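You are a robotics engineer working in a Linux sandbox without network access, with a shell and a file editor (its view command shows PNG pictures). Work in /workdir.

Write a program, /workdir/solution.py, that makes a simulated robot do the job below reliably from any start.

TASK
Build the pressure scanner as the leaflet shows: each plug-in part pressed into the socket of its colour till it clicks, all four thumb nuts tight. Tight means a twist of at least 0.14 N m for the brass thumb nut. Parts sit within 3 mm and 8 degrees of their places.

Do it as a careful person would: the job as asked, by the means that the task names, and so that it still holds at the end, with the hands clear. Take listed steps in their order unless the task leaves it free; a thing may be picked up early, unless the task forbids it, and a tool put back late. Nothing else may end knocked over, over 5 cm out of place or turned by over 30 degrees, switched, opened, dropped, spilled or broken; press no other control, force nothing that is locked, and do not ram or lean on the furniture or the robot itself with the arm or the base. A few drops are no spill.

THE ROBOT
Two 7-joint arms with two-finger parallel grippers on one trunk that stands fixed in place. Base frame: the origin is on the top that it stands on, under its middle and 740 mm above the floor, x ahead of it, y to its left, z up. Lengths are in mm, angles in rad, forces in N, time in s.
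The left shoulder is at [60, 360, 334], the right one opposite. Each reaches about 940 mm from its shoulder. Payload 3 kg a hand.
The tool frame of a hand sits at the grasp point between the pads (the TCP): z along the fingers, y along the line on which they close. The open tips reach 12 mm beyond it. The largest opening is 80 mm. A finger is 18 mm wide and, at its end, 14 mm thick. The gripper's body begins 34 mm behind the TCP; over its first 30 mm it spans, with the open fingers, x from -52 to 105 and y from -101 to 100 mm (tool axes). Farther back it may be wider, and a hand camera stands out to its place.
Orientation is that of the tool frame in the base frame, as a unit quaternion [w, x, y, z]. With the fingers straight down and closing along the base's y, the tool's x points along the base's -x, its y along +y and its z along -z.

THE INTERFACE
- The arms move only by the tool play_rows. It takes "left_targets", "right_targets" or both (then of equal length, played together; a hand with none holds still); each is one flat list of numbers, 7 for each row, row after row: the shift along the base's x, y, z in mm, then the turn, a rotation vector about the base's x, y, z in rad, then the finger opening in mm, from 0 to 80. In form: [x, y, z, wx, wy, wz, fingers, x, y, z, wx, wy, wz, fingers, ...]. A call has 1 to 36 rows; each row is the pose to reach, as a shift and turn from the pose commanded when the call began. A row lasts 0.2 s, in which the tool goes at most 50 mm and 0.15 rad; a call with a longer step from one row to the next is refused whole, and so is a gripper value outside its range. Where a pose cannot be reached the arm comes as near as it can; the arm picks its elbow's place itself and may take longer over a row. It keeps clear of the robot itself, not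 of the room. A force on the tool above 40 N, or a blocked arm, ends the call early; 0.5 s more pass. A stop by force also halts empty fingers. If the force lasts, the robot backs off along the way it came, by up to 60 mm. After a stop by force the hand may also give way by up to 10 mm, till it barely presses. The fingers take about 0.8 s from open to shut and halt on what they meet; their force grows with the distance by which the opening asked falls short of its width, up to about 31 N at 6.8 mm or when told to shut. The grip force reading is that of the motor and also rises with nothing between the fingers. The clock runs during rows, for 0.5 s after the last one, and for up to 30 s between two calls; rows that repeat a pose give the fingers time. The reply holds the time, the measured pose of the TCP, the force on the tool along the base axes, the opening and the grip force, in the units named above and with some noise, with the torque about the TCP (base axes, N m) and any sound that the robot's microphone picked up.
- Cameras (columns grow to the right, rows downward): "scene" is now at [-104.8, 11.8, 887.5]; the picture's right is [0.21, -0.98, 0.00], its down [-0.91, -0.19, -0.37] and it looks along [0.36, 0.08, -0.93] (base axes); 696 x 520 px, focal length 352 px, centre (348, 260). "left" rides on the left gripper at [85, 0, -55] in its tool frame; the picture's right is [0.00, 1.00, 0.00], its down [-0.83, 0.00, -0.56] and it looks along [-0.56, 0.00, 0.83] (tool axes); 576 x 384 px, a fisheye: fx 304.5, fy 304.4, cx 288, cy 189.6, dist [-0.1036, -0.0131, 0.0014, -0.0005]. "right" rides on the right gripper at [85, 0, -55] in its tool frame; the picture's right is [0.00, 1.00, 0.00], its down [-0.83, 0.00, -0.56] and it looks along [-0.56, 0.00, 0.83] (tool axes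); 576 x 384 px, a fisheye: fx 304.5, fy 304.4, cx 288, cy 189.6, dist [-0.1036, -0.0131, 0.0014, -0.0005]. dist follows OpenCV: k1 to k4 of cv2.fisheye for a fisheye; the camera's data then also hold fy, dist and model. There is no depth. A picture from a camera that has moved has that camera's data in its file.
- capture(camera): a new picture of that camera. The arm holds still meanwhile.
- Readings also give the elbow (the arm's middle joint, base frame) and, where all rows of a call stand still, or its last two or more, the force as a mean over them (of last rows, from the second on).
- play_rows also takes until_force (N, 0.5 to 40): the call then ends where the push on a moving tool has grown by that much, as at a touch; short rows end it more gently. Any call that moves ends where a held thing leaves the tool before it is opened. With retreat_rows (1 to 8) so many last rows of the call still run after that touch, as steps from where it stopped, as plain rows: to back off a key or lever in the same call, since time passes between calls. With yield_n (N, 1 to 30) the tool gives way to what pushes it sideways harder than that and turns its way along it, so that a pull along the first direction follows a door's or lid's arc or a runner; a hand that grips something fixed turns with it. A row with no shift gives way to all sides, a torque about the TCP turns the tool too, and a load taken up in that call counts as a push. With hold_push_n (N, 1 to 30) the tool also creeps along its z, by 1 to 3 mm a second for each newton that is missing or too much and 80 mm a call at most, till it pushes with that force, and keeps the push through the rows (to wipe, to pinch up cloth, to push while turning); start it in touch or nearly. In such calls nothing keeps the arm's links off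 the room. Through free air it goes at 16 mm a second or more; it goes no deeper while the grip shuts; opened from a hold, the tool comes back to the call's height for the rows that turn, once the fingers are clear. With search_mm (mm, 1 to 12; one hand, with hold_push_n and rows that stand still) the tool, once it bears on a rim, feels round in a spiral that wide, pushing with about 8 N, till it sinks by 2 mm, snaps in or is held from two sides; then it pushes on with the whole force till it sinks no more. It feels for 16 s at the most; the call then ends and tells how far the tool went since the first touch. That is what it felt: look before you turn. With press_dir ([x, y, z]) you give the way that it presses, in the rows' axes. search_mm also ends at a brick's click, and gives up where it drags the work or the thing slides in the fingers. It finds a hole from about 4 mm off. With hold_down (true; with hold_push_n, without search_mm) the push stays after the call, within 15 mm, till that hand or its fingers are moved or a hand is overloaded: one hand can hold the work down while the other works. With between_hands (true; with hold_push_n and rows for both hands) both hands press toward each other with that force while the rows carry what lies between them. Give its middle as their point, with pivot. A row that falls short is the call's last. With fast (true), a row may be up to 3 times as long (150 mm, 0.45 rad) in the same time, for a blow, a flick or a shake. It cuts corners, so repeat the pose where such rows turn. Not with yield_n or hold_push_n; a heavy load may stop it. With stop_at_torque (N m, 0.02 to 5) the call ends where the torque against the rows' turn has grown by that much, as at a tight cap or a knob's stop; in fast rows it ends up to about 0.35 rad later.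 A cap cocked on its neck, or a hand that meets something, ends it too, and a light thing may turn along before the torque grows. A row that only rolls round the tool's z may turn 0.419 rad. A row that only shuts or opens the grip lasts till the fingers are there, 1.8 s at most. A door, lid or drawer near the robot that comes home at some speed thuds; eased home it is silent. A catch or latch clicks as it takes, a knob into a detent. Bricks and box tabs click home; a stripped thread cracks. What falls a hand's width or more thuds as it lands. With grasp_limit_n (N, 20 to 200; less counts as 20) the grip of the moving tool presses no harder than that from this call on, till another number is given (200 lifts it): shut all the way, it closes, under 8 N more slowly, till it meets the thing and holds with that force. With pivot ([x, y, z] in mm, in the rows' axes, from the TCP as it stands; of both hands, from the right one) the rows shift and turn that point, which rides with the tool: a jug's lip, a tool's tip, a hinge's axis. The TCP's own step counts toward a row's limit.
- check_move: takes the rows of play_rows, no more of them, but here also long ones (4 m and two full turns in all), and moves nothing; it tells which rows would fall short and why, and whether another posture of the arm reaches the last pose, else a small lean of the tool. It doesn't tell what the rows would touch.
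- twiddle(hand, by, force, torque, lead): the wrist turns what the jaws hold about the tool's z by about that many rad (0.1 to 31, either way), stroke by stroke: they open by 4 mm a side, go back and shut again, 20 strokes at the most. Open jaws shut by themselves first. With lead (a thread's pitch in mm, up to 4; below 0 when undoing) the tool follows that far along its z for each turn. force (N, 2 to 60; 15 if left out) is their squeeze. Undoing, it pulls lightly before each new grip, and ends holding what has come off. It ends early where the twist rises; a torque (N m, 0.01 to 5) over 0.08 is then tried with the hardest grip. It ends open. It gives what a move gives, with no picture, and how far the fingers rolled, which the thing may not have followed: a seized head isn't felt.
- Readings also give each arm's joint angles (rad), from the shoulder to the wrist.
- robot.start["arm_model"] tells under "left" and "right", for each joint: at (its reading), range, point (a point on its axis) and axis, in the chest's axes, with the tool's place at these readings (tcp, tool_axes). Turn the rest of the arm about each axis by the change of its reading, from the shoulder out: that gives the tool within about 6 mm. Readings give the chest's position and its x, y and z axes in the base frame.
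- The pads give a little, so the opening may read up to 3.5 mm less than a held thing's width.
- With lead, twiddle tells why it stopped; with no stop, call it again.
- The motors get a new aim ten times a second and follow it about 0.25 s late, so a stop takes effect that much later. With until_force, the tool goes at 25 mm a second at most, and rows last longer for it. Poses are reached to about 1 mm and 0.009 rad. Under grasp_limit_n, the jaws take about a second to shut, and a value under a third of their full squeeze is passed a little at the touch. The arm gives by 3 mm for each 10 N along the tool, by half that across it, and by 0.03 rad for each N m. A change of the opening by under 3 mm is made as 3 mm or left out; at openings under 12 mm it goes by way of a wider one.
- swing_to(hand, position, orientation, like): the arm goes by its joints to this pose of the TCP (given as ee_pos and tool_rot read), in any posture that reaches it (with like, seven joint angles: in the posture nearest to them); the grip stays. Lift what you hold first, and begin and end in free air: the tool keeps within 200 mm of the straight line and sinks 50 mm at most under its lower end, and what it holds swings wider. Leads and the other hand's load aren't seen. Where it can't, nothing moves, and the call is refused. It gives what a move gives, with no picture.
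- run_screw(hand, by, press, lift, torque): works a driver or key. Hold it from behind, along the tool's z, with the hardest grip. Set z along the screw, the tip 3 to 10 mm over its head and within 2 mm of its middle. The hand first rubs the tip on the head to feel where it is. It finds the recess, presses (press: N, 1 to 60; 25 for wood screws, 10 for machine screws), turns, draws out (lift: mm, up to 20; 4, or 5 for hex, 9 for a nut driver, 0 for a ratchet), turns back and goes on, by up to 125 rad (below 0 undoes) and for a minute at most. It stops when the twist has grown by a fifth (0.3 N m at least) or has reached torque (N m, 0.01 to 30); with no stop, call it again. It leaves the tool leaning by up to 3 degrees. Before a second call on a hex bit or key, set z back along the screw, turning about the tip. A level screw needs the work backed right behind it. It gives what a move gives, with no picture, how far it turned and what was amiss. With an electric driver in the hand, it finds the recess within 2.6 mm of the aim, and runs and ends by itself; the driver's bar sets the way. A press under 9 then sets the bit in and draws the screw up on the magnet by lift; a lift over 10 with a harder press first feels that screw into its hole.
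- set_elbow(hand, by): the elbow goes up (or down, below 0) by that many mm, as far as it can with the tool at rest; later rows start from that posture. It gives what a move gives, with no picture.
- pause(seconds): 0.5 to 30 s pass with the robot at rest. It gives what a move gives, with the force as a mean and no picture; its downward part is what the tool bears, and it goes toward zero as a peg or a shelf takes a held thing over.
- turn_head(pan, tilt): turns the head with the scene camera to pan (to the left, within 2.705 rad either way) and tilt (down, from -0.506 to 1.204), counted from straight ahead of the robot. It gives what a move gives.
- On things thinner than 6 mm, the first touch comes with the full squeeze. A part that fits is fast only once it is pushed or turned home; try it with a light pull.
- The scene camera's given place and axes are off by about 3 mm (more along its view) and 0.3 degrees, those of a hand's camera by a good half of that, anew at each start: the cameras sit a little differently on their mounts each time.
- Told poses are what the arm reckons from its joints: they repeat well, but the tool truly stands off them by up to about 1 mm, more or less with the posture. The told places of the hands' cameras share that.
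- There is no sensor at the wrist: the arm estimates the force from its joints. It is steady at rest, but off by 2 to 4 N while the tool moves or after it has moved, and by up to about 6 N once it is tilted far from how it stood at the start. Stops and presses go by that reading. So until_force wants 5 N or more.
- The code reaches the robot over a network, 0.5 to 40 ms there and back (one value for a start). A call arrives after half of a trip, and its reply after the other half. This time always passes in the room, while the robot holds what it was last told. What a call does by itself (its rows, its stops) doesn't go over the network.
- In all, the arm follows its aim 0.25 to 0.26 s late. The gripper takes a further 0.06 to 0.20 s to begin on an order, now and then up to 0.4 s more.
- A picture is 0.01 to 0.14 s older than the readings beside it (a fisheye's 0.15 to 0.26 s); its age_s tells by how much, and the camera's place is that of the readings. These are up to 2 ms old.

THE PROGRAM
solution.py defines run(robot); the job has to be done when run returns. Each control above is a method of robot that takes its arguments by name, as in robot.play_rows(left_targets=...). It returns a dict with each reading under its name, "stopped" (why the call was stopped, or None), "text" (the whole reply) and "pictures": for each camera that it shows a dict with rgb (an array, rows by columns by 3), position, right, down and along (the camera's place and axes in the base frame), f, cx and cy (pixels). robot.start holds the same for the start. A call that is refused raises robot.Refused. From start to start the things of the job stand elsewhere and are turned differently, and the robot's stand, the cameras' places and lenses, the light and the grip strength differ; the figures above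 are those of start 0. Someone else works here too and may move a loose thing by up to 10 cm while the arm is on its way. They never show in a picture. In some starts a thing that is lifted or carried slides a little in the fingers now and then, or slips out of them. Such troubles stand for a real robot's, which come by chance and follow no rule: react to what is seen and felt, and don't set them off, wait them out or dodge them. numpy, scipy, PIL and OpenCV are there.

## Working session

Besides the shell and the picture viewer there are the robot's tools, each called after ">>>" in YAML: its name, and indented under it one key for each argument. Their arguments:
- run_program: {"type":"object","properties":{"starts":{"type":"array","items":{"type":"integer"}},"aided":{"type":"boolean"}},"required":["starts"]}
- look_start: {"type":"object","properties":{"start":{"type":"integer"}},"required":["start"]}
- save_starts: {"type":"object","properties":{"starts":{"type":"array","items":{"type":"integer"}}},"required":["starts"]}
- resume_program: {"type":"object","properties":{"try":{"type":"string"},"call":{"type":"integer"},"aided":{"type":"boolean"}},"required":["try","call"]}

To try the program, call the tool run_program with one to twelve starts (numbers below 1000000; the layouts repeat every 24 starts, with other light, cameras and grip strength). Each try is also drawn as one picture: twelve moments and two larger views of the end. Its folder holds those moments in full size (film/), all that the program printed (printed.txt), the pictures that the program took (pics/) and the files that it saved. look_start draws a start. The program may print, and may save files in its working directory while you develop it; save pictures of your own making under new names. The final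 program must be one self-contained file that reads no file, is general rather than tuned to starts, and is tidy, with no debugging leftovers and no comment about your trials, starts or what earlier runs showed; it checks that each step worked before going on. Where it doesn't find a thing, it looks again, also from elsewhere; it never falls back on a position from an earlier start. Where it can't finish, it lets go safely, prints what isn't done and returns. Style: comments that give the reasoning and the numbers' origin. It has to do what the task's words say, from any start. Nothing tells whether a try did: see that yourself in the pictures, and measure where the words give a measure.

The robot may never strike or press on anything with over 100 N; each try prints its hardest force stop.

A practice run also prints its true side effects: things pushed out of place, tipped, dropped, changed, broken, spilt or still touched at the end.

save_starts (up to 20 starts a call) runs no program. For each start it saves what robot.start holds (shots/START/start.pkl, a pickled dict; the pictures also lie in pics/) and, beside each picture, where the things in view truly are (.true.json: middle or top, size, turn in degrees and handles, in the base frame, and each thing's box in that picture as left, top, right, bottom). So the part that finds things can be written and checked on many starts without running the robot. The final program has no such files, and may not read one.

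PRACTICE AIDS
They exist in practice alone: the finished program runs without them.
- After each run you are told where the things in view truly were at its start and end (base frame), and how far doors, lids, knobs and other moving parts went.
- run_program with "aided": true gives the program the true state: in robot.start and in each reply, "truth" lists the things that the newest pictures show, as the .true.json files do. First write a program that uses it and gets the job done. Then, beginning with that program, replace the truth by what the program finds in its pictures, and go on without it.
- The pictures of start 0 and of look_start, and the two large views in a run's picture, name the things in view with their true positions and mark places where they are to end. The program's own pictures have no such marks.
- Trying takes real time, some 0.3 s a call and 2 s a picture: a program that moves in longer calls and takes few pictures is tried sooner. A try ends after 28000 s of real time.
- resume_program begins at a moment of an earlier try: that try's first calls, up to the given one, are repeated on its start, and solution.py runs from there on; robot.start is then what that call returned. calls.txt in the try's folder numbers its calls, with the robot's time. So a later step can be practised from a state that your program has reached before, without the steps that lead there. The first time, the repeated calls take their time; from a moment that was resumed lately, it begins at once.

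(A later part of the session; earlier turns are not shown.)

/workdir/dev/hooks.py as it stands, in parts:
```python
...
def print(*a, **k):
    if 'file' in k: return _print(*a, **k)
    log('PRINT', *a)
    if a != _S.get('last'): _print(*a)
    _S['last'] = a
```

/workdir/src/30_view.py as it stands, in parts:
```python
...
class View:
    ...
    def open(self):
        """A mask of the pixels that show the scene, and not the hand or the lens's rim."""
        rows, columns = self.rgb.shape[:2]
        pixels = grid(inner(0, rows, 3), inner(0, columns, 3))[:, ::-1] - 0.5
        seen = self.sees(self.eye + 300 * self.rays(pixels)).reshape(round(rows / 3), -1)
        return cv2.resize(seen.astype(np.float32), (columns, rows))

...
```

>>> run_program:
  starts: [483,487,488,489,490,491]
  aided: false

```text
start 483: the program ran to its end; ended at 1433 s after 798 calls; force stops 0; side effects: none; picture: runs/047_start483/film.png
truly, at the start (base frame, mm): scanner base middle [300.0, -75.0, 28.0], turned -159.0 degrees; sensor board middle [139.0, 128.0, 15.0], turned -116.0 degrees; logger board middle [423.0, 216.0, 14.0], turned 9.0 degrees; steel spacer middle [464.0, -347.0, 10.0], turned -60.0 degrees; steel spacer middle [197.0, -186.0, 10.0], turned -14.0 degrees; steel spacer middle [388.0, -326.0, 10.0], turned 32.0 degrees; red pressure sensor middle [473.0, -436.0, 12.0], turned -42.0 degrees; yellow pressure sensor middle [161.0, -220.0, 12.0], turned 176.0 degrees; blue pressure sensor middle [415.0, -381.0, 12.0], turned 20.0 degrees; terminal block middle [157.0, -40.0, 10.0], turned -103.0 degrees; brass thumb nut middle [212.0, 244.0, 6.0], turned -84.0 degrees; brass thumb nut middle [420.0, 38.0, 6.0], turned 64.0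 degrees; brass thumb nut middle [318.0, -454.0, 6.0], turned -121.0 degrees; brass thumb nut middle [400.0, -263.0, 6.0], turned 58.0 degrees; leaflet middle [554.0, -80.0, 133.0], turned -90.0 degrees
truly, at the end (base frame, mm): scanner base middle [300.0, -76.0, 28.0], turned -160.0 degrees; sensor board middle [301.0, -77.0, 28.0], turned -160.0 degrees; logger board middle [305.0, -91.0, 49.0], turned -160.0 degrees; steel spacer middle [255.0, -134.0, 33.0], turned -86.0 degrees; steel spacer middle [240.0, -89.0, 33.0], turned -10.0 degrees; steel spacer middle [371.0, -93.0, 33.0], turned 54.0 degrees; red pressure sensor middle [335.0, -30.0, 37.0], turned 20.0 degrees; yellow pressure sensor middle [305.0, -41.0, 37.0], turned 20.0 degrees; blue pressure sensor middle [275.0, -52.0, 37.0], turned 19.0 degrees; white pressure sensor middle [245.0, -62.0, 37.0], turned -160.0 degrees; controller module middle [320.0, -86.0, 58.0], turned 20.0 degrees; terminal block middle [282.0, -99.0, 60.0], turned -160.0 degrees; brass thumb nut middle [372.0, -93.0, 51.0], turned -160.0 degrees; brass thumb nut middle [239.0, -89.0, 51.0], turned -14.0 degrees; brass thumb nut middle [356.0, -48.0, 51.0], turned 119.0 degrees; brass thumb nut middle [255.0, -134.0, 51.0], turned -28.0 degrees
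Trying again: the spacer is no longer where it was.
Trying again: the arm was stopped on its way.
Trying again: the controller has shifted in the fingers.
The pressure scanner is built.

start 487: the program ran to its end; ended at 1410 s after 790 calls; force stops 1, the hardest at 41 N; side effects: none; picture: runs/047_start487/film.png
truly, at the start (base frame, mm): scanner base middle [265.0, 48.0, 28.0], turned 100.0 degrees; sensor board middle [203.0, 215.0, 21.0], turned 17.0 degrees; logger board middle [385.0, 260.0, 20.0], turned -79.0 degrees; steel spacer middle [168.0, -169.0, 10.0], turned -109.0 degrees; steel spacer middle [352.0, -217.0, 16.0], turned -99.0 degrees; steel spacer middle [118.0, -147.0, 10.0], turned 15.0 degrees; steel spacer middle [203.0, -75.0, 10.0], turned 122.0 degrees; red pressure sensor middle [417.0, -331.0, 12.0], turned 80.0 degrees; yellow pressure sensor middle [308.0, -312.0, 12.0], turned 105.0 degrees; blue pressure sensor middle [112.0, -75.0, 12.0], turned -43.0 degrees; white pressure sensor middle [154.0, -210.0, 12.0], turned 103.0 degrees; controller module middle [406.0, -121.0, 8.0], turned 17.0 degrees; terminal block middle [94.0, -34.0, 10.0], turned 44.0 degrees; brass thumb nut middle [437.0, 51.0, 6.0], turned 121.0 degrees; brass thumb nut middle [404.0, -24.0, 6.0], turned 72.0 degrees; brass thumb nut middle [122.0, 83.0, 6.0], turned -44.0 degrees
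truly, at the end (base frame, mm): scanner base middle [266.0, 46.0, 28.0], turned 98.0 degrees; sensor board middle [266.0, 46.0, 28.0], turned 97.0 degrees; logger board middle [250.0, 44.0, 49.0], turned 97.0 degrees; steel spacer middle [234.0, -21.0, 33.0], turned -103.0 degrees; steel spacer middle [281.0, -14.0, 33.0], turned -61.0 degrees; steel spacer middle [266.0, 109.0, 33.0], turned -98.0 degrees; steel spacer middle [218.0, 103.0, 33.0], turned 46.0 degrees; red pressure sensor middle [304.0, 2.0, 37.0], turned 98.0 degrees; yellow pressure sensor middle [300.0, 34.0, 37.0], turned 97.0 degrees; blue pressure sensor middle [296.0, 66.0, 37.0], turned 97.0 degrees; white pressure sensor middle [292.0, 97.0, 37.0], turned 97.0 degrees; controller module middle [252.0, 28.0, 58.0], turned 97.0 degrees; terminal block middle [247.0, 67.0, 60.0], turned 97.0 degrees; brass thumb nut middle [282.0, -14.0, 51.0], turned 38.0 degrees; brass thumb nut middle [265.0, 109.0, 51.0], turned 125.0 degrees; brass thumb nut middle [234.0, -21.0, 51.0], turned 29.0 degrees
Trying again: the logger board slipped out of the fingers.
Trying again: the load fell on the way.
Trying again: the controller slipped out of the fingers.
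Trying again: the controller has shifted in the fingers.
The pressure scanner is built.

start 488: the program ran to its end; ended at 1394 s after 758 calls; force stops 1, the hardest at 40 N; side effects: none; picture: runs/047_start488/film.png
truly, at the start (base frame, mm): scanner base middle [330.0, -21.0, 28.0], turned -84.0 degrees; sensor board middle [218.0, 219.0, 16.0], turned -165.0 degrees; logger board middle [364.0, 151.0, 20.0], turned -93.0 degrees; steel spacer middle [424.0, 53.0, 10.0], turned 136.0 degrees; steel spacer middle [326.0, -382.0, 6.0], turned 125.0 degrees; steel spacer middle [352.0, -246.0, 16.0], turned 71.0 degrees; steel spacer middle [394.0, -296.0, 10.0], turned -124.0 degrees; red pressure sensor middle [223.0, -126.0, 12.0], turned -96.0 degrees; yellow pressure sensor middle [251.0, -471.0, 12.0], turned 20.0 degrees; blue pressure sensor middle [103.0, 4.0, 12.0], turned 75.0 degrees; white pressure sensor middle [172.0, -195.0, 12.0], turned -38.0 degrees; controller module middle [441.0, -11.0, 8.0], turned 80.0 degrees; terminal block middle [380.0, -187.0, 10.0], turned -148.0 degrees; brass thumb nut middle [300.0, -173.0, 6.0], turned -69.0 degrees; brass thumb nut middle [159.0, -14.0, 6.0], turned 120.0 degrees; brass thumb nut middle [399.0, -247.0, 6.0], turned 109.0 degrees
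truly, at the end (base frame, mm): scanner base middle [330.0, -24.0, 28.0], turned -84.0 degrees; sensor board middle [330.0, -25.0, 28.0], turned -84.0 degrees; logger board middle [346.0, -23.0, 49.0], turned -85.0 degrees; steel spacer middle [328.0, -87.0, 33.0], turned 118.0 degrees; steel spacer middle [376.0, -82.0, 33.0], turned -164.0 degrees; red pressure sensor middle [293.0, 20.0, 37.0], turned -84.0 degrees; yellow pressure sensor middle [296.0, -12.0, 37.0], turned -84.0 degrees; blue pressure sensor middle [299.0, -44.0, 37.0], turned 96.0 degrees; white pressure sensor middle [303.0, -76.0, 37.0], turned -84.0 degrees; controller module middle [344.0, -7.0, 58.0], turned 95.0 degrees; terminal block middle [348.0, -47.0, 60.0], turned -84.0 degrees; brass thumb nut middle [376.0, -82.0, 51.0], turned -85.0 degrees; brass thumb nut middle [328.0, -87.0, 51.0], turned 72.0 degrees; brass thumb nut middle [363.0, 41.0, 51.0], turned 115.0 degrees; brass thumb nut middle [316.0, 37.0, 51.0], turned -109.0 degrees
The pressure scanner is built.

start 489: the program ran to its end; ended at 1407 s after 770 calls; force stops 0; side effects: none; picture: runs/047_start489/film.png
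truly, at the start (base frame, mm): scanner base middle [291.0, 15.0, 28.0], turned 93.0 degrees; sensor board middle [140.0, 153.0, 15.0], turned -112.0 degrees; logger board middle [423.0, 307.0, 6.0], turned 127.0 degrees; steel spacer middle [139.0, -224.0, 10.0], turned -22.0 degrees; steel spacer middle [337.0, -365.0, 10.0], turned -113.0 degrees; steel spacer middle [432.0, -162.0, 10.0], turned 102.0 degrees; steel spacer middle [431.0, -265.0, 10.0], turned -164.0 degrees; red pressure sensor middle [183.0, -59.0, 12.0], turned 7.0 degrees; yellow pressure sensor middle [116.0, -16.0, 12.0], turned -80.0 degrees; blue pressure sensor middle [370.0, -310.0, 12.0], turned 178.0 degrees; white pressure sensor middle [76.0, -28.0, 12.0], turned -81.0 degrees; controller module middle [407.0, -89.0, 8.0], turned -9.0 degrees; terminal block middle [400.0, -200.0, 10.0], turned 46.0 degrees; brass thumb nut middle [96.0, -200.0, 6.0], turned 84.0 degrees; brass thumb nut middle [114.0, -162.0, 6.0], turned 13.0 degrees; brass thumb nut middle [414.0, -43.0, 6.0], turned -157.0 degrees
truly, at the end (base frame, mm): scanner base middle [291.0, 16.0, 28.0], turned 93.0 degrees; sensor board middle [291.0, 15.0, 28.0], turned 93.0 degrees; logger board middle [275.0, 15.0, 49.0], turned 93.0 degrees; steel spacer middle [302.0, -46.0, 33.0], turned -107.0 degrees; steel spacer middle [254.0, -48.0, 33.0], turned 39.0 degrees; red pressure sensor middle [325.0, -31.0, 37.0], turned 93.0 degrees; yellow pressure sensor middle [324.0, 1.0, 37.0], turned -87.0 degrees; blue pressure sensor middle [322.0, 32.0, 37.0], turned 93.0 degrees; white pressure sensor middle [321.0, 64.0, 37.0], turned -87.0 degrees; controller module middle [276.0, -1.0, 58.0], turned 93.0 degrees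; terminal block middle [274.0, 39.0, 60.0], turned 93.0 degrees; brass thumb nut middle [302.0, -46.0, 51.0], turned 84.0 degrees; brass thumb nut middle [296.0, 78.0, 51.0], turned 31.0 degrees; brass thumb nut middle [248.0, 76.0, 51.0], turned -134.0 degrees; brass thumb nut middle [254.0, -48.0, 51.0], turned 162.0 degrees
Trying again: the sensor board slipped out of the fingers.
Trying again: the yellow sensor has shifted in the fingers.
Trying again: the load fell on the way.
Trying again: the controller has shifted in the fingers.
The pressure scanner is built.

start 490: the program ran to its end; ended at 1512 s after 818 calls; force stops 0; side effects: none; picture: runs/047_start490/film.png
truly, at the start (base frame, mm): scanner base middle [314.0, -175.0, 28.0], turned 59.0 degrees; sensor board middle [197.0, 11.0, 19.0], turned -24.0 degrees; logger board middle [495.0, 80.0, 6.0], turned 36.0 degrees; steel spacer middle [439.0, -266.0, 10.0], turned 129.0 degrees; steel spacer middle [375.0, 9.0, 10.0], turned -138.0 degrees; steel spacer middle [139.0, -153.0, 10.0], turned -167.0 degrees; steel spacer middle [403.0, -381.0, 10.0], turned 168.0 degrees; red pressure sensor middle [399.0, -531.0, 12.0], turned 84.0 degrees; yellow pressure sensor middle [311.0, -401.0, 12.0], turned 77.0 degrees; blue pressure sensor middle [294.0, -543.0, 12.0], turned 55.0 degrees; white pressure sensor middle [342.0, -532.0, 12.0], turned 78.0 degrees; controller module middle [28.0, -230.0, 8.0], turned -153.0 degrees; terminal block middle [210.0, -557.0, 10.0], turned -52.0 degrees; brass thumb nut middle [288.0, 172.0, 6.0], turned -10.0 degrees; brass thumb nut middle [290.0, -54.0, 6.0], turned -23.0 degrees; brass thumb nut middle [179.0, -217.0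, 6.0], turned 148.0 degrees
truly, at the end (base frame, mm): scanner base middle [313.0, -177.0, 28.0], turned 58.0 degrees; sensor board middle [314.0, -178.0, 28.0], turned 58.0 degrees; logger board middle [300.0, -170.0, 49.0], turned 58.0 degrees; steel spacer middle [287.0, -234.0, 33.0], turned 112.0 degrees; steel spacer middle [246.0, -209.0, 33.0], turned 95.0 degrees; red pressure sensor middle [316.0, -236.0, 37.0], turned 59.0 degrees; yellow pressure sensor middle [332.0, -209.0, 37.0], turned 58.0 degrees; blue pressure sensor middle [349.0, -182.0, 37.0], turned 59.0 degrees; white pressure sensor middle [366.0, -154.0, 37.0], turned -122.0 degrees; controller module middle [291.0, -184.0, 58.0], turned -121.0 degrees; terminal block middle [312.0, -150.0, 60.0], turned -121.0 degrees; brass thumb nut middle [312.0, -104.0, 51.0], turned -96.0 degrees; brass thumb nut middle [247.0, -209.0, 51.0], turned -133.0 degrees; brass thumb nut middle [288.0, -234.0, 51.0], turned 85.0 degrees; brass thumb nut middle [353.0, -129.0, 51.0], turned 81.0 degrees
The pressure scanner is built.

start 491: the program ran to its end; ended at 1392 s after 766 calls; force stops 0; side effects: none; picture: runs/047_start491/film.png
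truly, at the start (base frame, mm): scanner base middle [279.0, 128.0, 28.0], turned 6.0 degrees; sensor board middle [125.0, 102.0, 8.0], turned 83.0 degrees; logger board middle [244.0, 280.0, 20.0], turned 17.0 degrees; steel spacer middle [341.0, -18.0, 10.0], turned -67.0 degrees; steel spacer middle [402.0, -66.0, 10.0], turned 153.0 degrees; steel spacer middle [232.0, -71.0, 10.0], turned -41.0 degrees; steel spacer middle [311.0, 20.0, 10.0], turned 102.0 degrees; red pressure sensor middle [167.0, -38.0, 12.0], turned 71.0 degrees; yellow pressure sensor middle [147.0, -139.0, 12.0], turned -13.0 degrees; blue pressure sensor middle [289.0, -305.0, 9.0], turned -178.0 degrees; white pressure sensor middle [309.0, -164.0, 9.0], turned 167.0 degrees; controller module middle [445.0, -334.0, 8.0], turned 178.0 degrees; terminal block middle [389.0, 51.0, 10.0], turned 83.0 degrees; brass thumb nut middle [403.0, 137.0, 6.0], turned -98.0 degrees; brass thumb nut middle [124.0, -30.0, 6.0], turned -2.0 degrees; brass thumb nut middle [410.0, 327.0, 6.0], turned 50.0 degrees
truly, at the end (base frame, mm): scanner base middle [276.0, 127.0, 28.0], turned 5.0 degrees; sensor board middle [277.0, 127.0, 28.0], turned 5.0 degrees; logger board middle [275.0, 143.0, 49.0], turned 5.0 degrees; steel spacer middle [216.0, 114.0, 33.0], turned -32.0 degrees; red pressure sensor middle [232.0, 91.0, 37.0], turned 5.0 degrees; yellow pressure sensor middle [264.0, 94.0, 37.0], turned 5.0 degrees; blue pressure sensor middle [296.0, 97.0, 37.0], turned -175.0 degrees; white pressure sensor middle [328.0, 100.0, 37.0], turned -175.0 degrees; controller module middle [259.0, 142.0, 58.0], turned -176.0 degrees; terminal block middle [299.0, 145.0, 60.0], turned -175.0 degrees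; brass thumb nut middle [335.0, 172.0, 51.0], turned -122.0 degrees; brass thumb nut middle [215.0, 113.0, 51.0], turned -19.0 degrees; brass thumb nut middle [211.0, 161.0, 51.0], turned -26.0 degrees; brass thumb nut middle [339.0, 125.0, 51.0], turned -22.0 degrees
Trying again: something lies where the blue sensor was to be laid.
Trying again: the red sensor has shifted in the fingers.
The pressure scanner is built.
```

View /workdir/runs/047_start487/film.png

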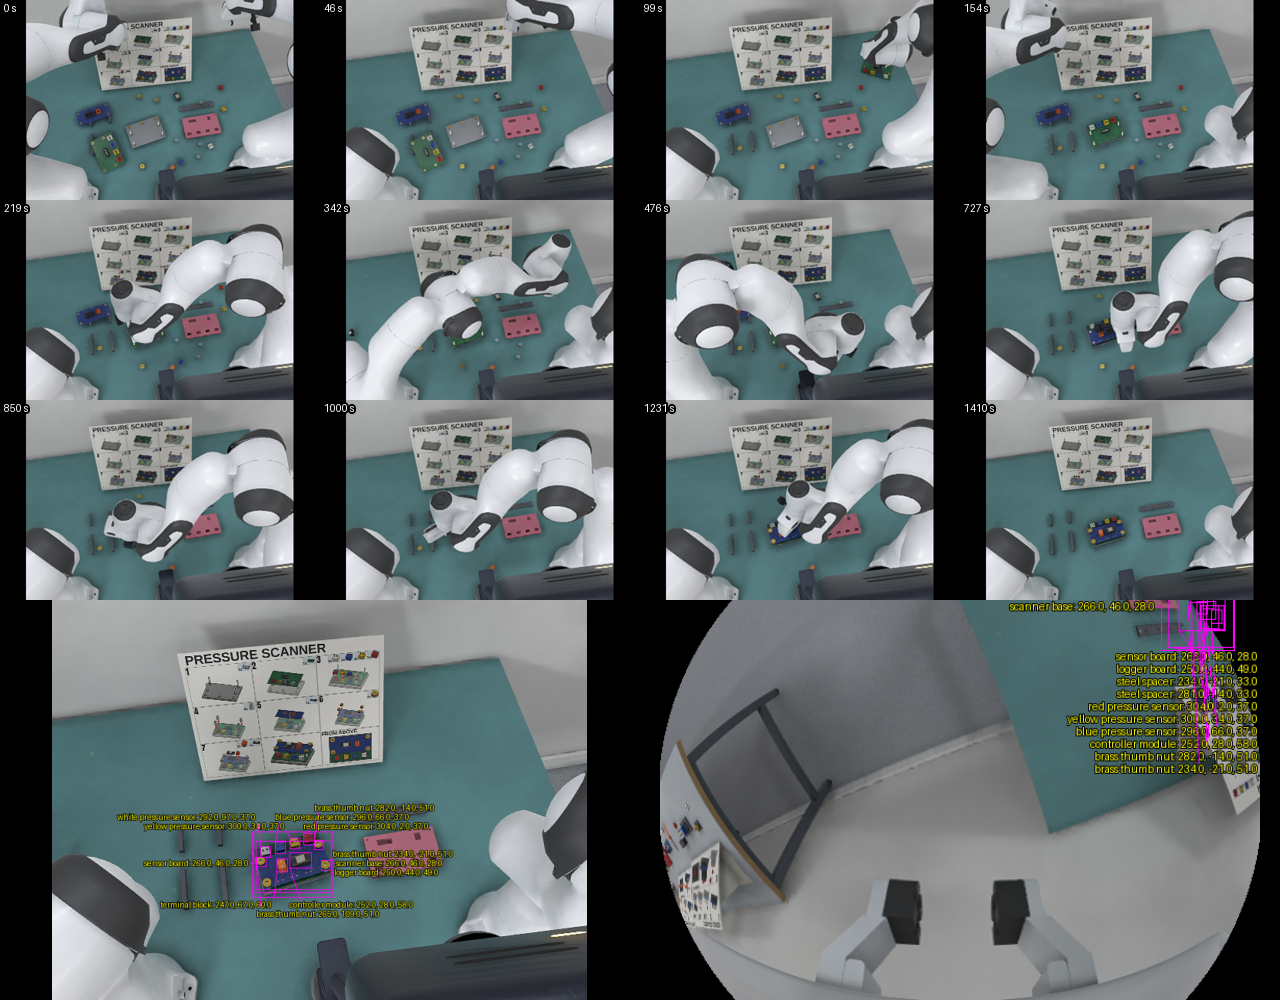

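```bash
cd /workdir && ls runs/047_start487 && ls runs/047_start487/film && for s in 483 487 488 489 490 491; do echo == $s; grep -c -i snap runs/047_start$s/calls.txt; tail -3 runs/047_start$s/calls.txt | cut -c1-200; done
```

```text
calls.txt
film
film.png
pics
printed.txt
solution.py
00_0s.png
01_46s.png
02_99s.png
03_154s.png
04_219s.png
05_342s.png
06_476s.png
07_727s.png
08_850s.png
09_1000s.png
10_1231s.png
11_1410s.png
== 483
0
789 1428.4 s swing_to
790 1431.1 s swing_to
791 1433.1 s swing_to
== 487
0
779 1404.5 s capture
780 1407.1 s swing_to
781 1410.0 s swing_to
== 488
0
755 1388.5 s capture
756 1391.0 s swing_to
757 1393.8 s swing_to
== 489
0
768 1402.5 s capture
769 1405.1 s swing_to
770 1407.3 s swing_to
== 490
0
816 1506.8 s capture
817 1509.6 s swing_to
818 1511.9 s swing_to
== 491
0
763 1386.4 s capture
764 1389.7 s swing_to
765 1392.0 s swing_to
```

```bash
cd /workdir && ls runs/047_start487/pics | grep png | tail -8 && python3 -c "
from PIL import Image
import glob
a=Image.open('runs/047_start487/film/11_1410s.png').convert('RGB')
print(a.size)
c=a.crop((240,280,390,400)).resize((900,720),Image.LANCZOS)
fs=sorted(glob.glob('runs/047_start487/pics/*.png'))
b=Image.open(fs[-1]).convert('RGB')
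b=b.resize((int(b.size[0]*720/b.size[1]),720),Image.LANCZOS)
o=Image.new('RGB',(900+b.size[0],720));o.paste(c,(0,0));o.paste(b,(900,0));o.save('/tmp/e487.png')
"; sed -n '/^def final/,$p' src/90_job.py | head -5; tail -120 src/90_job.py
```

```text
819_right.png
822_right.png
825_right.png
829_right.png
833_right.png
837_right.png
839_right.png
848_right.png
(640, 400)

    def press_home(self, kind, place):
        """Presses with shut fingers on a plug that is in its socket but was not heard to click.

        Either it clicks now, or its click went unheard before.
        """
        top = self.seat(place)[:3, 3] + (kind.shape.bounds[1, 2] + TIP) * Z
        self.arm = arm = self.space.go_to_best(self.space.arms, pose_of(top + 40 * Z, hand_axes(circle(16))))[0]
        arm.grip(0)
        arm.move(shifted(arm.aim, -34 * Z), step=12)
        arm.feel(shifted(arm.aim, -(PRESSES[-1] * GIVE[2] + 10) * Z), step=0.6, force=PRESSES[-1])
        self.check_fitted(kind, place)

    def check_fitted(self, kind, place):
        """Draws the hand up off a part and makes sure that it stays in its place."""
        self.arm.move(shifted(self.arm.aim, 40 * Z), step=15)
        view = self.arm.look()
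        if not self.shows_fitted(view, kind, place):
            raise Setback(f"the {kind.name} is not seen in its place")

    def shows_fitted(self, view, kind, place):
        """Whether the view shows the part within the task's 3 mm and 8 degrees of its place."""
        work = self.lookout.work.shape

        def is_seated():
            seat = self.seat(place)
            match = Match(kind.shape.set_on(work, place), seat, [view], SEATED, spans=WIDE)
            askew = math.degrees(np.linalg.norm(turn_between(match.pose, seat)))
            # An empty post scores up to 0.3. Less will do for a plug that has been heard to click.
            return match.fit > (0.2 if self.clicked else 0.33) and distance(match.pose, seat) < 3 and askew < 8

        # If not at first sight, the base may have been dragged along a little.
        return is_seated() or (self.lookout.track(work.joined(kind.shape, place), view) and is_seated())

    # Tightening

    def stroke(self):
        """The longest run of rolls, from where the hand is, for which it has room and reach."""
        arm, chain = self.arm, self.arm.chain
        rolls = np.sort((spread(chain.low[6] + 0.15, chain.high[6] - 0.15, 0.1) - arm.joints[6]) * chain.sense[6])
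        joints = arm.joints + np.outer(rolls * chain.sense[6], np.eye(7)[6])
        hands = hands_at(chain.links(joints)[:, -1], arm.gap)
        room = np.minimum(self.space.arm_clearance(arm, joints), self.space.distance(hands, BASE.name).min(1))
        here = np.abs(rolls).argmin()
        run = np.cumsum(room < min(10, room[here] - 1))
        free = rolls[run == run[here]][int(run[here] > 0):]
        return free[0], free[-1]

    def tighten(self, place):
        """Runs a nut down its post, stroke by stroke, till the fingers slip on it."""
        grasp = grasps(NUT, np.eye(4))[0]
        tools, costs = fittings(self.space, grasp, self.seat(place))
        self.arm, index = self.space.go_to_best(self.space.arms, shifted(tools, 45 * Z), costs)
        self.space.mishaps.append((self.arm, self.arm.aim))  # should this try fail, the next is another
        self.arm.grip(grasp.opening)
        self.see_work(self.arm.look())
        if self.arm.feel(fittings(self.space, grasp, self.seat(place))[0][index], step=3) > 2:
            raise Setback("the fingers did not get down round the thumb nut")
        limit = self.wound + 1.5 * THREAD_TURN
        while not self.twist(grasp.width):
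            if self.wound > limit:
                raise Setback("the thumb nut did not get tight")
        self.check_fitted(NUT, place)

    def twist(self, width):
        """Turns the nut on by one stroke; tells whether it is tight."""
        arm, (start, end) = self.arm, self.stroke()
        if end - start < 1.1:
            raise Setback("the hand has no room to turn")
        arm.move(shifted(arm.aim, 6 * Z))  # open, the fingers would catch on the sockets beside the nut
        arm.roll(start)
        arm.feel(shifted(arm.aim, -6 * Z))
        arm.grip(0, grasp_limit_n=NUT_GRIP)
        wrist = arm.joints[6]
        try:
            if not self.grips(width):
                raise Setback("the fingers did not close on the thumb nut")
            if self.wound < 0.85 * THREAD_TURN:
                arm.roll(end - start, stop_at_torque=0.6)  # more than that, and the hand has met something
            elif self.is_tight():
                return True
            else:
                arm.roll(end - start - 1, step=0.25, stop_at_torque=0.25)  # it is about to meet its seat
            return False
        finally:
            self.wound += abs(arm.joints[6] - wrist)
            arm.grip(width + 5.5, grasp_limit_n=200)

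    def is_tight(self):
        """Turns the gripped nut on by 1 rad, unless it stands fast.

        The arm's torque reading wanders by as much as the task's twist, but the fingers tell it:
        the nut has eight flats, and its corners force the pads apart only at a twist of
        diameter * sin(22.5 degrees) * grip force. That is 0.16 N m at 24 N, before any friction.
        """
        gaps = [self.arm.gap]
        for _ in range(10):
            self.arm.roll(0.1)
            gaps.append(self.arm.gap)
            if gaps[-1] - min(gaps) > 0.45:  # two steps of the reading; a corner makes three
                return True
        return False

    def finish(self):
        """Lays down what is still held and takes the hands out of the way."""
        with contextlib.suppress(Impasse):
            self.persist(lambda: self.arm.held and self.lay_down(self.arm, np.inf))
        for arm in self.space.arms:
            with contextlib.suppress(Impasse):
                self.persist(self.space.park, arm)


def run(robot):
    job = Job(robot)
    try:
        job.build()
        print("The pressure scanner is built.")
    except Impasse as impasse:
        print(f"Stopped, as {impasse}. Not done: {', '.join(kind.name for kind, _ in job.to_do)}.")
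    job.finish()
```

View /tmp/e487.png

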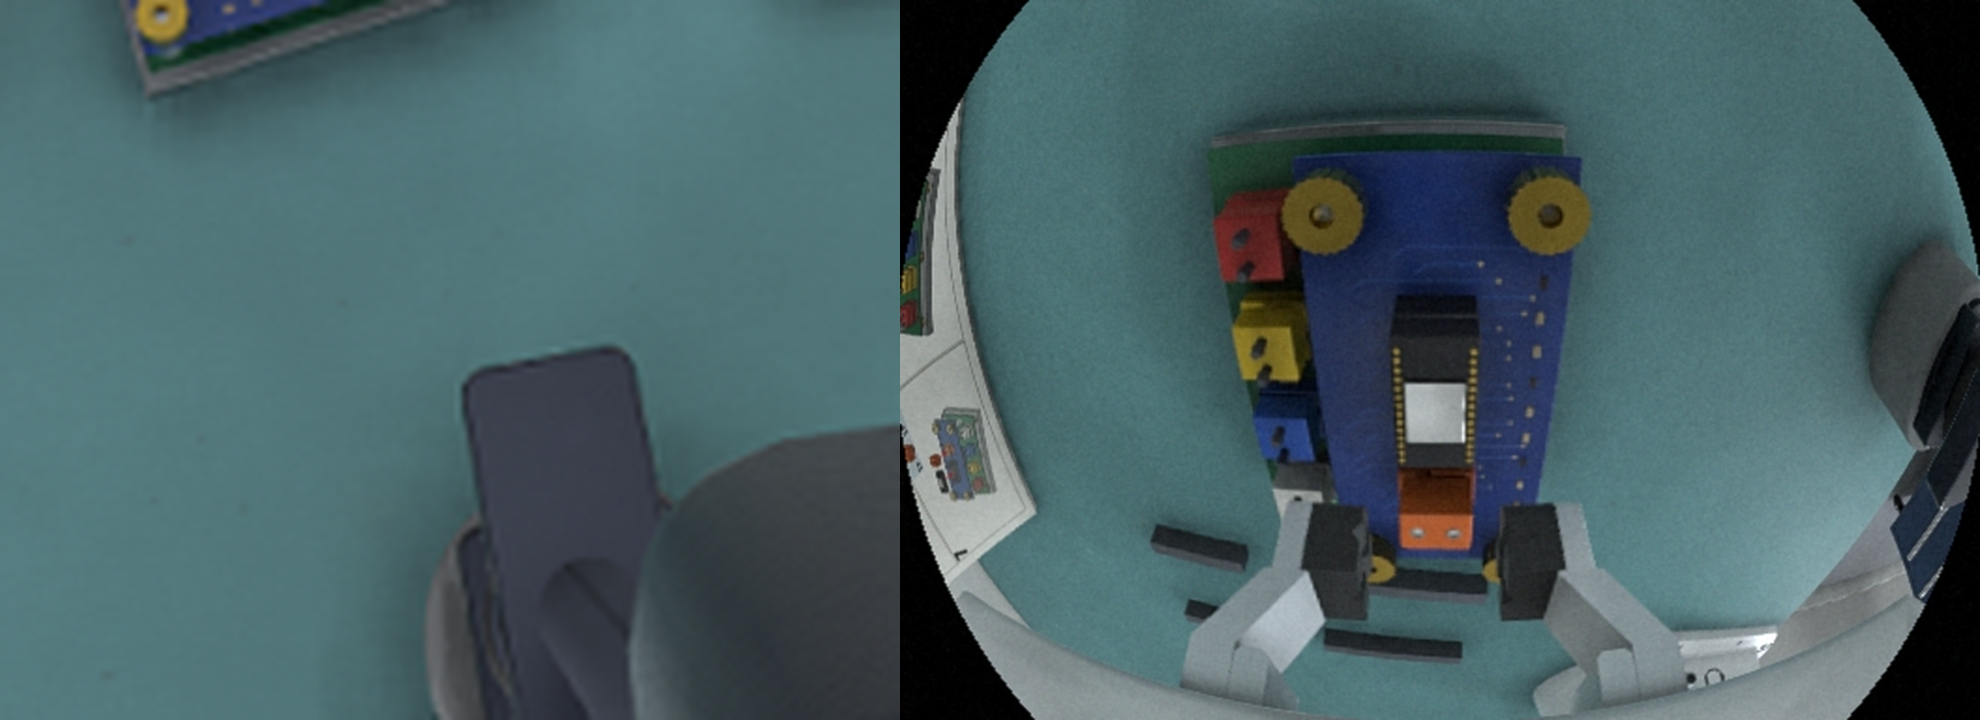

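>>> run_program:
  starts: [492,493,494,497,501,502]
  aided: false

```text
start 492: the program ran to its end; ended at 1273 s after 694 calls; force stops 0; side effects: none; picture: runs/048_start492/film.png
truly, at the start (base frame, mm): scanner base middle [312.0, 76.0, 28.0], turned 93.0 degrees; sensor board middle [219.0, 323.0, 22.0], turned 51.0 degrees; logger board middle [130.0, 129.0, 6.0], turned -128.0 degrees; steel spacer middle [280.0, -265.0, 10.0], turned 165.0 degrees; steel spacer middle [261.0, -346.0, 10.0], turned 90.0 degrees; steel spacer middle [97.0, -175.0, 10.0], turned -166.0 degrees; steel spacer middle [413.0, 150.0, 10.0], turned 12.0 degrees; red pressure sensor middle [307.0, -58.0, 12.0], turned 4.0 degrees; yellow pressure sensor middle [159.0, -43.0, 12.0], turned 147.0 degrees; blue pressure sensor middle [113.0, 16.0, 12.0], turned -132.0 degrees; white pressure sensor middle [534.0, -150.0, 12.0], turned 35.0 degrees; controller module middle [409.0, -224.0, 8.0], turned 25.0 degrees; terminal block middle [290.0, -309.0, 10.0], turned -15.0 degrees; brass thumb nut middle [116.0, -58.0, 6.0], turned -66.0 degrees; brass thumb nut middle [397.0, 14.0, 6.0], turned -64.0 degrees; brass thumb nut middle [199.0, 1.0, 6.0], turned -171.0 degrees
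truly, at the end (base frame, mm): scanner base middle [312.0, 75.0, 28.0], turned 90.0 degrees; sensor board middle [312.0, 74.0, 28.0], turned 90.0 degrees; logger board middle [296.0, 75.0, 49.0], turned 90.0 degrees; steel spacer middle [272.0, 12.0, 33.0], turned 151.0 degrees; steel spacer middle [320.0, 12.0, 33.0], turned -54.0 degrees; red pressure sensor middle [344.0, 26.0, 37.0], turned -90.0 degrees; yellow pressure sensor middle [344.0, 58.0, 37.0], turned -90.0 degrees; blue pressure sensor middle [344.0, 90.0, 37.0], turned -90.0 degrees; white pressure sensor middle [344.0, 122.0, 37.0], turned 90.0 degrees; controller module middle [296.0, 58.0, 58.0], turned -91.0 degrees; terminal block middle [296.0, 99.0, 60.0], turned -90.0 degrees; brass thumb nut middle [319.0, 137.0, 51.0], turned -4.0 degrees; brass thumb nut middle [272.0, 12.0, 51.0], turned -84.0 degrees; brass thumb nut middle [320.0, 13.0, 51.0], turned 129.0 degrees; brass thumb nut middle [271.0, 136.0, 51.0], turned -149.0 degrees
Trying again: something lies where the sensor board was to be laid.
Trying again: the sensor board has shifted in the fingers.
The pressure scanner is built.

start 493: the program ran to its end; ended at 1463 s after 808 calls; force stops 1, the hardest at 40 N; side effects: none; picture: runs/048_start493/film.png
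truly, at the start (base frame, mm): scanner base middle [332.0, 165.0, 28.0], turned 21.0 degrees; sensor board middle [116.0, 170.0, 8.0], turned -177.0 degrees; logger board middle [313.0, 381.0, 20.0], turned -71.0 degrees; steel spacer middle [329.0, 33.0, 10.0], turned 37.0 degrees; steel spacer middle [159.0, 1.0, 10.0], turned 44.0 degrees; steel spacer middle [85.0, -71.0, 10.0], turned 180.0 degrees; steel spacer middle [386.0, -188.0, 10.0], turned 3.0 degrees; red pressure sensor middle [104.0, 40.0, 12.0], turned -126.0 degrees; yellow pressure sensor middle [177.0, -82.0, 12.0], turned -55.0 degrees; blue pressure sensor middle [130.0, -100.0, 12.0], turned -104.0 degrees; white pressure sensor middle [276.0, -260.0, 12.0], turned 45.0 degrees; controller module middle [481.0, -96.0, 8.0], turned 163.0 degrees; terminal block middle [206.0, 56.0, 10.0], turned 178.0 degrees; brass thumb nut middle [194.0, 261.0, 6.0], turned 168.0 degrees; brass thumb nut middle [374.0, -36.0, 6.0], turned -148.0 degrees; brass thumb nut middle [309.0, -176.0, 6.0], turned -31.0 degrees
truly, at the end (base frame, mm): scanner base middle [331.0, 163.0, 28.0], turned 20.0 degrees; sensor board middle [330.0, 163.0, 28.0], turned 20.0 degrees; logger board middle [326.0, 179.0, 49.0], turned 20.0 degrees; red pressure sensor middle [296.0, 116.0, 37.0], turned -160.0 degrees; yellow pressure sensor middle [326.0, 127.0, 37.0], turned -160.0 degrees; blue pressure sensor middle [356.0, 138.0, 37.0], turned 20.0 degrees; white pressure sensor middle [386.0, 149.0, 37.0], turned 21.0 degrees; controller module middle [311.0, 173.0, 58.0], turned -160.0 degrees; terminal block middle [348.0, 187.0, 60.0], turned -160.0 degrees; brass thumb nut middle [375.0, 222.0, 51.0], turned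 141.0 degrees; brass thumb nut middle [259.0, 179.0, 51.0], turned -160.0 degrees; brass thumb nut middle [276.0, 134.0, 51.0], turned -118.0 degrees; brass thumb nut middle [392.0, 177.0, 51.0], turned -96.0 degrees
Trying again: the fingers did not get down round the sensor board.
Trying again: the arm was stopped on its way.
Trying again: the fingers did not get down round the sensor board.
Trying again: the red sensor is no longer where it was.
The pressure scanner is built.

start 494: the program ran to its end; ended at 1650 s after 942 calls; force stops 0; side effects: none; picture: runs/048_start494/film.png
truly, at the start (base frame, mm): scanner base middle [350.0, 16.0, 28.0], turned -134.0 degrees; sensor board middle [151.0, 47.0, 8.0], turned 75.0 degrees; logger board middle [417.0, 272.0, 14.0], turned 88.0 degrees; steel spacer middle [260.0, -374.0, 10.0], turned -141.0 degrees; steel spacer middle [394.0, -128.0, 10.0], turned 22.0 degrees; steel spacer middle [170.0, -68.0, 10.0], turned 43.0 degrees; steel spacer middle [91.0, -140.0, 10.0], turned -54.0 degrees; red pressure sensor middle [113.0, -208.0, 12.0], turned 161.0 degrees; yellow pressure sensor middle [398.0, -185.0, 12.0], turned 101.0 degrees; white pressure sensor middle [383.0, -286.0, 12.0], turned -8.0 degrees; controller module middle [215.0, -311.0, 8.0], turned 110.0 degrees; terminal block middle [308.0, -271.0, 8.0], turned -178.0 degrees; brass thumb nut middle [136.0, -33.0, 6.0], turned 5.0 degrees; brass thumb nut middle [84.0, 108.0, 6.0], turned -67.0 degrees; leaflet middle [568.0, -83.0, 133.0], turned -86.0 degrees
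truly, at the end (base frame, mm): scanner base middle [349.0, 16.0, 28.0], turned -136.0 degrees; sensor board middle [350.0, 16.0, 28.0], turned -136.0 degrees; logger board middle [360.0, 5.0, 49.0], turned -136.0 degrees; steel spacer middle [299.0, -21.0, 33.0], turned 157.0 degrees; steel spacer middle [422.0, 30.0, 33.0], turned 126.0 degrees; steel spacer middle [333.0, -55.0, 33.0], turned 6.0 degrees; red pressure sensor middle [362.0, 73.0, 37.0], turned 44.0 degrees; yellow pressure sensor middle [339.0, 51.0, 37.0], turned 44.0 degrees; blue pressure sensor middle [316.0, 28.0, 37.0], turned 43.0 degrees; white pressure sensor middle [293.0, 6.0, 37.0], turned 44.0 degrees; controller module middle [371.0, 16.0, 58.0], turned 44.0 degrees; terminal block middle [343.0, -12.0, 60.0], turned 44.0 degrees; brass thumb nut middle [299.0, -21.0, 51.0], turned 36.0 degrees; brass thumb nut middle [332.0, -55.0, 51.0], turned 42.0 degrees; brass thumb nut middle [421.0, 31.0, 51.0], turned 63.0 degrees; brass thumb nut middle [388.0, 65.0, 51.0], turned -134.0 degrees
Trying again: the spacer has shifted in the fingers.
Trying again: the load fell on the way.
Trying again: the load fell on the way.
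The pressure scanner is built.

start 497: the program ran to its end; ended at 1424 s after 764 calls; force stops 2, the hardest at 40 N; side effects: none; picture: runs/048_start497/film.png
truly, at the start (base frame, mm): scanner base middle [247.0, 136.0, 28.0], turned 179.0 degrees; sensor board middle [211.0, 410.0, 18.0], turned -44.0 degrees; logger board middle [378.0, 351.0, 20.0], turned -92.0 degrees; steel spacer middle [504.0, -182.0, 10.0], turned -48.0 degrees; steel spacer middle [191.0, 10.0, 10.0], turned -168.0 degrees; steel spacer middle [391.0, -116.0, 10.0], turned -6.0 degrees; steel spacer middle [136.0, -210.0, 10.0], turned 157.0 degrees; red pressure sensor middle [404.0, -182.0, 12.0], turned 4.0 degrees; yellow pressure sensor middle [243.0, 31.0, 12.0], turned -19.0 degrees; blue pressure sensor middle [365.0, 25.0, 12.0], turned -72.0 degrees; white pressure sensor middle [309.0, -202.0, 12.0], turned 150.0 degrees; controller module middle [369.0, -226.0, 8.0], turned -153.0 degrees; terminal block middle [42.0, 126.0, 10.0], turned 162.0 degrees; brass thumb nut middle [373.0, 244.0, 6.0], turned -113.0 degrees; brass thumb nut middle [42.0, 77.0, 6.0], turned -102.0 degrees; brass thumb nut middle [114.0, 98.0, 6.0], turned -2.0 degrees
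truly, at the end (base frame, mm): scanner base middle [248.0, 135.0, 28.0], turned 179.0 degrees; sensor board middle [247.0, 135.0, 28.0], turned 179.0 degrees; logger board middle [248.0, 119.0, 49.0], turned 180.0 degrees; red pressure sensor middle [296.0, 167.0, 37.0], turned -1.0 degrees; yellow pressure sensor middle [264.0, 167.0, 37.0], turned -1.0 degrees; blue pressure sensor middle [232.0, 168.0, 37.0], turned -1.0 degrees; white pressure sensor middle [200.0, 168.0, 37.0], turned 179.0 degrees; controller module middle [264.0, 119.0, 58.0], turned 180.0 degrees; terminal block middle [224.0, 119.0, 60.0], turned -1.0 degrees; brass thumb nut middle [309.0, 94.0, 51.0], turned -155.0 degrees; brass thumb nut middle [310.0, 142.0, 51.0], turned -155.0 degrees; brass thumb nut middle [185.0, 96.0, 51.0], turned -93.0 degrees; brass thumb nut middle [186.0, 144.0, 51.0], turned -114.0 degrees
The pressure scanner is built.

start 501: the program ran to its end; ended at 1187 s after 664 calls; force stops 0; side effects: none; picture: runs/048_start501/film.png
truly, at the start (base frame, mm): scanner base middle [326.0, -49.0, 28.0], turned -179.0 degrees; sensor board middle [182.0, 153.0, 19.0], turned -25.0 degrees; logger board middle [351.0, 232.0, 15.0], turned -114.0 degrees; steel spacer middle [68.0, -183.0, 10.0], turned -29.0 degrees; steel spacer middle [197.0, -42.0, 10.0], turned 20.0 degrees; steel spacer middle [310.0, -143.0, 10.0], turned 45.0 degrees; steel spacer middle [408.0, -376.0, 10.0], turned -25.0 degrees; red pressure sensor middle [373.0, -151.0, 12.0], turned 179.0 degrees; yellow pressure sensor middle [392.0, -246.0, 12.0], turned 76.0 degrees; blue pressure sensor middle [202.0, -162.0, 12.0], turned 42.0 degrees; white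 pressure sensor middle [411.0, -308.0, 12.0], turned 3.0 degrees; controller module middle [446.0, -446.0, 8.0], turned 54.0 degrees; terminal block middle [329.0, -184.0, 10.0], turned 59.0 degrees; brass thumb nut middle [437.0, 114.0, 6.0], turned 79.0 degrees; brass thumb nut middle [336.0, 58.0, 6.0], turned 27.0 degrees; brass thumb nut middle [184.0, -85.0, 6.0], turned 15.0 degrees
truly, at the end (base frame, mm): scanner base middle [321.0, -50.0, 28.0], turned -179.0 degrees; sensor board middle [320.0, -51.0, 28.0], turned -179.0 degrees; logger board middle [322.0, -66.0, 49.0], turned -179.0 degrees; steel spacer middle [259.0, -92.0, 33.0], turned 45.0 degrees; steel spacer middle [383.0, -89.0, 33.0], turned -113.0 degrees; red pressure sensor middle [368.0, -18.0, 37.0], turned 1.0 degrees; yellow pressure sensor middle [336.0, -18.0, 37.0], turned 1.0 degrees; blue pressure sensor middle [304.0, -19.0, 37.0], turned 1.0 degrees; white pressure sensor middle [272.0, -20.0, 37.0], turned 1.0 degrees; controller module middle [338.0, -66.0, 58.0], turned -178.0 degrees; terminal block middle [298.0, -67.0, 60.0], turned 1.0 degrees; brass thumb nut middle [384.0, -89.0, 51.0], turned 2.0 degrees; brass thumb nut middle [259.0, -43.0, 51.0], turned -44.0 degrees; brass thumb nut middle [383.0, -41.0, 51.0], turned 11.0 degrees; brass thumb nut middle [260.0, -91.0, 51.0], turned 158.0 degrees; aerial middle [415.0, 565.0, 36.0], turned -90.0 degrees
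The pressure scanner is built.

start 502: the program ran to its end; ended at 1502 s after 817 calls; force stops 0; side effects: none; picture: runs/048_start502/film.png
truly, at the start (base frame, mm): scanner base middle [266.0, 104.0, 28.0], turned -83.0 degrees; sensor board middle [256.0, 316.0, 22.0], turned -42.0 degrees; logger board middle [70.0, 205.0, 6.0], turned -119.0 degrees; steel spacer middle [369.0, -53.0, 10.0], turned -44.0 degrees; red pressure sensor middle [269.0, -186.0, 9.0], turned -52.0 degrees; yellow pressure sensor middle [143.0, 43.0, 12.0], turned -10.0 degrees; blue pressure sensor middle [261.0, -167.0, 11.0], turned -161.0 degrees; white pressure sensor middle [126.0, -72.0, 12.0], turned -12.0 degrees; controller module middle [308.0, -55.0, 11.0], turned 55.0 degrees; terminal block middle [70.0, -216.0, 10.0], turned 77.0 degrees; brass thumb nut middle [383.0, 134.0, 6.0], turned -43.0 degrees; brass thumb nut middle [374.0, -141.0, 6.0], turned 53.0 degrees; leaflet middle [539.0, 1.0, 133.0], turned -82.0 degrees
truly, at the end (base frame, mm): scanner base middle [266.0, 102.0, 28.0], turned -85.0 degrees; sensor board middle [266.0, 102.0, 28.0], turned -85.0 degrees; logger board middle [282.0, 104.0, 49.0], turned -85.0 degrees; steel spacer middle [311.0, 44.0, 33.0], turned -48.0 degrees; steel spacer middle [263.0, 40.0, 33.0], turned 40.0 degrees; red pressure sensor middle [230.0, 148.0, 37.0], turned -85.0 degrees; yellow pressure sensor middle [233.0, 116.0, 37.0], turned -85.0 degrees; blue pressure sensor middle [235.0, 84.0, 37.0], turned -85.0 degrees; white pressure sensor middle [238.0, 52.0, 37.0], turned 95.0 degrees; controller module middle [280.0, 120.0, 58.0], turned 95.0 degrees; terminal block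 middle [284.0, 80.0, 60.0], turned -85.0 degrees; brass thumb nut middle [311.0, 44.0, 51.0], turned 44.0 degrees
Trying again: the sensor board has shifted in the fingers.
Trying again: the red sensor is no longer where it was.
Trying again: the load fell on the way.
Trying again: the logger board has shifted in the fingers.
Trying again: the logger board has shifted in the fingers.
Trying again: the terminal block has shifted in the fingers.
Trying again: the terminal block has shifted in the fingers.
The pressure scanner is built.
```

```bash
cd /workdir && python3 -c "
from PIL import Image, ImageDraw
import glob, numpy as np
ds=sorted(glob.glob('runs/047_start*'))+sorted(glob.glob('runs/048_start*'))
o=Image.new('RGB',(4*440,3*400))
for i,d in enumerate(ds):
    f=sorted(glob.glob(d+'/film/11_*.png'))[0]
    a=Image.open(f).convert('RGB'); r=np.array(a).astype(int)
    # find the blue board on the table, below the leaflet
    m=((r[...,2]-r[...,1])>25)&((r[...,2]-r[...,0])>35)
    from scipy import ndimage
    s=ndimage.uniform_filter(m.astype(float),45); s[:170]=0
    y,x=np.unravel_index(s.argmax(),s.shape)
    c=a.crop((x-66,y-60,x+66,y+60)).resize((440,400),Image.LANCZOS)
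    ImageDraw.Draw(c).text((5,5),d[-3:],fill=(255,255,0))
    o.paste(c,(i%4*440,i//4*400))
o.save('/tmp/ends.png')
"
```

```text
(no output)
```

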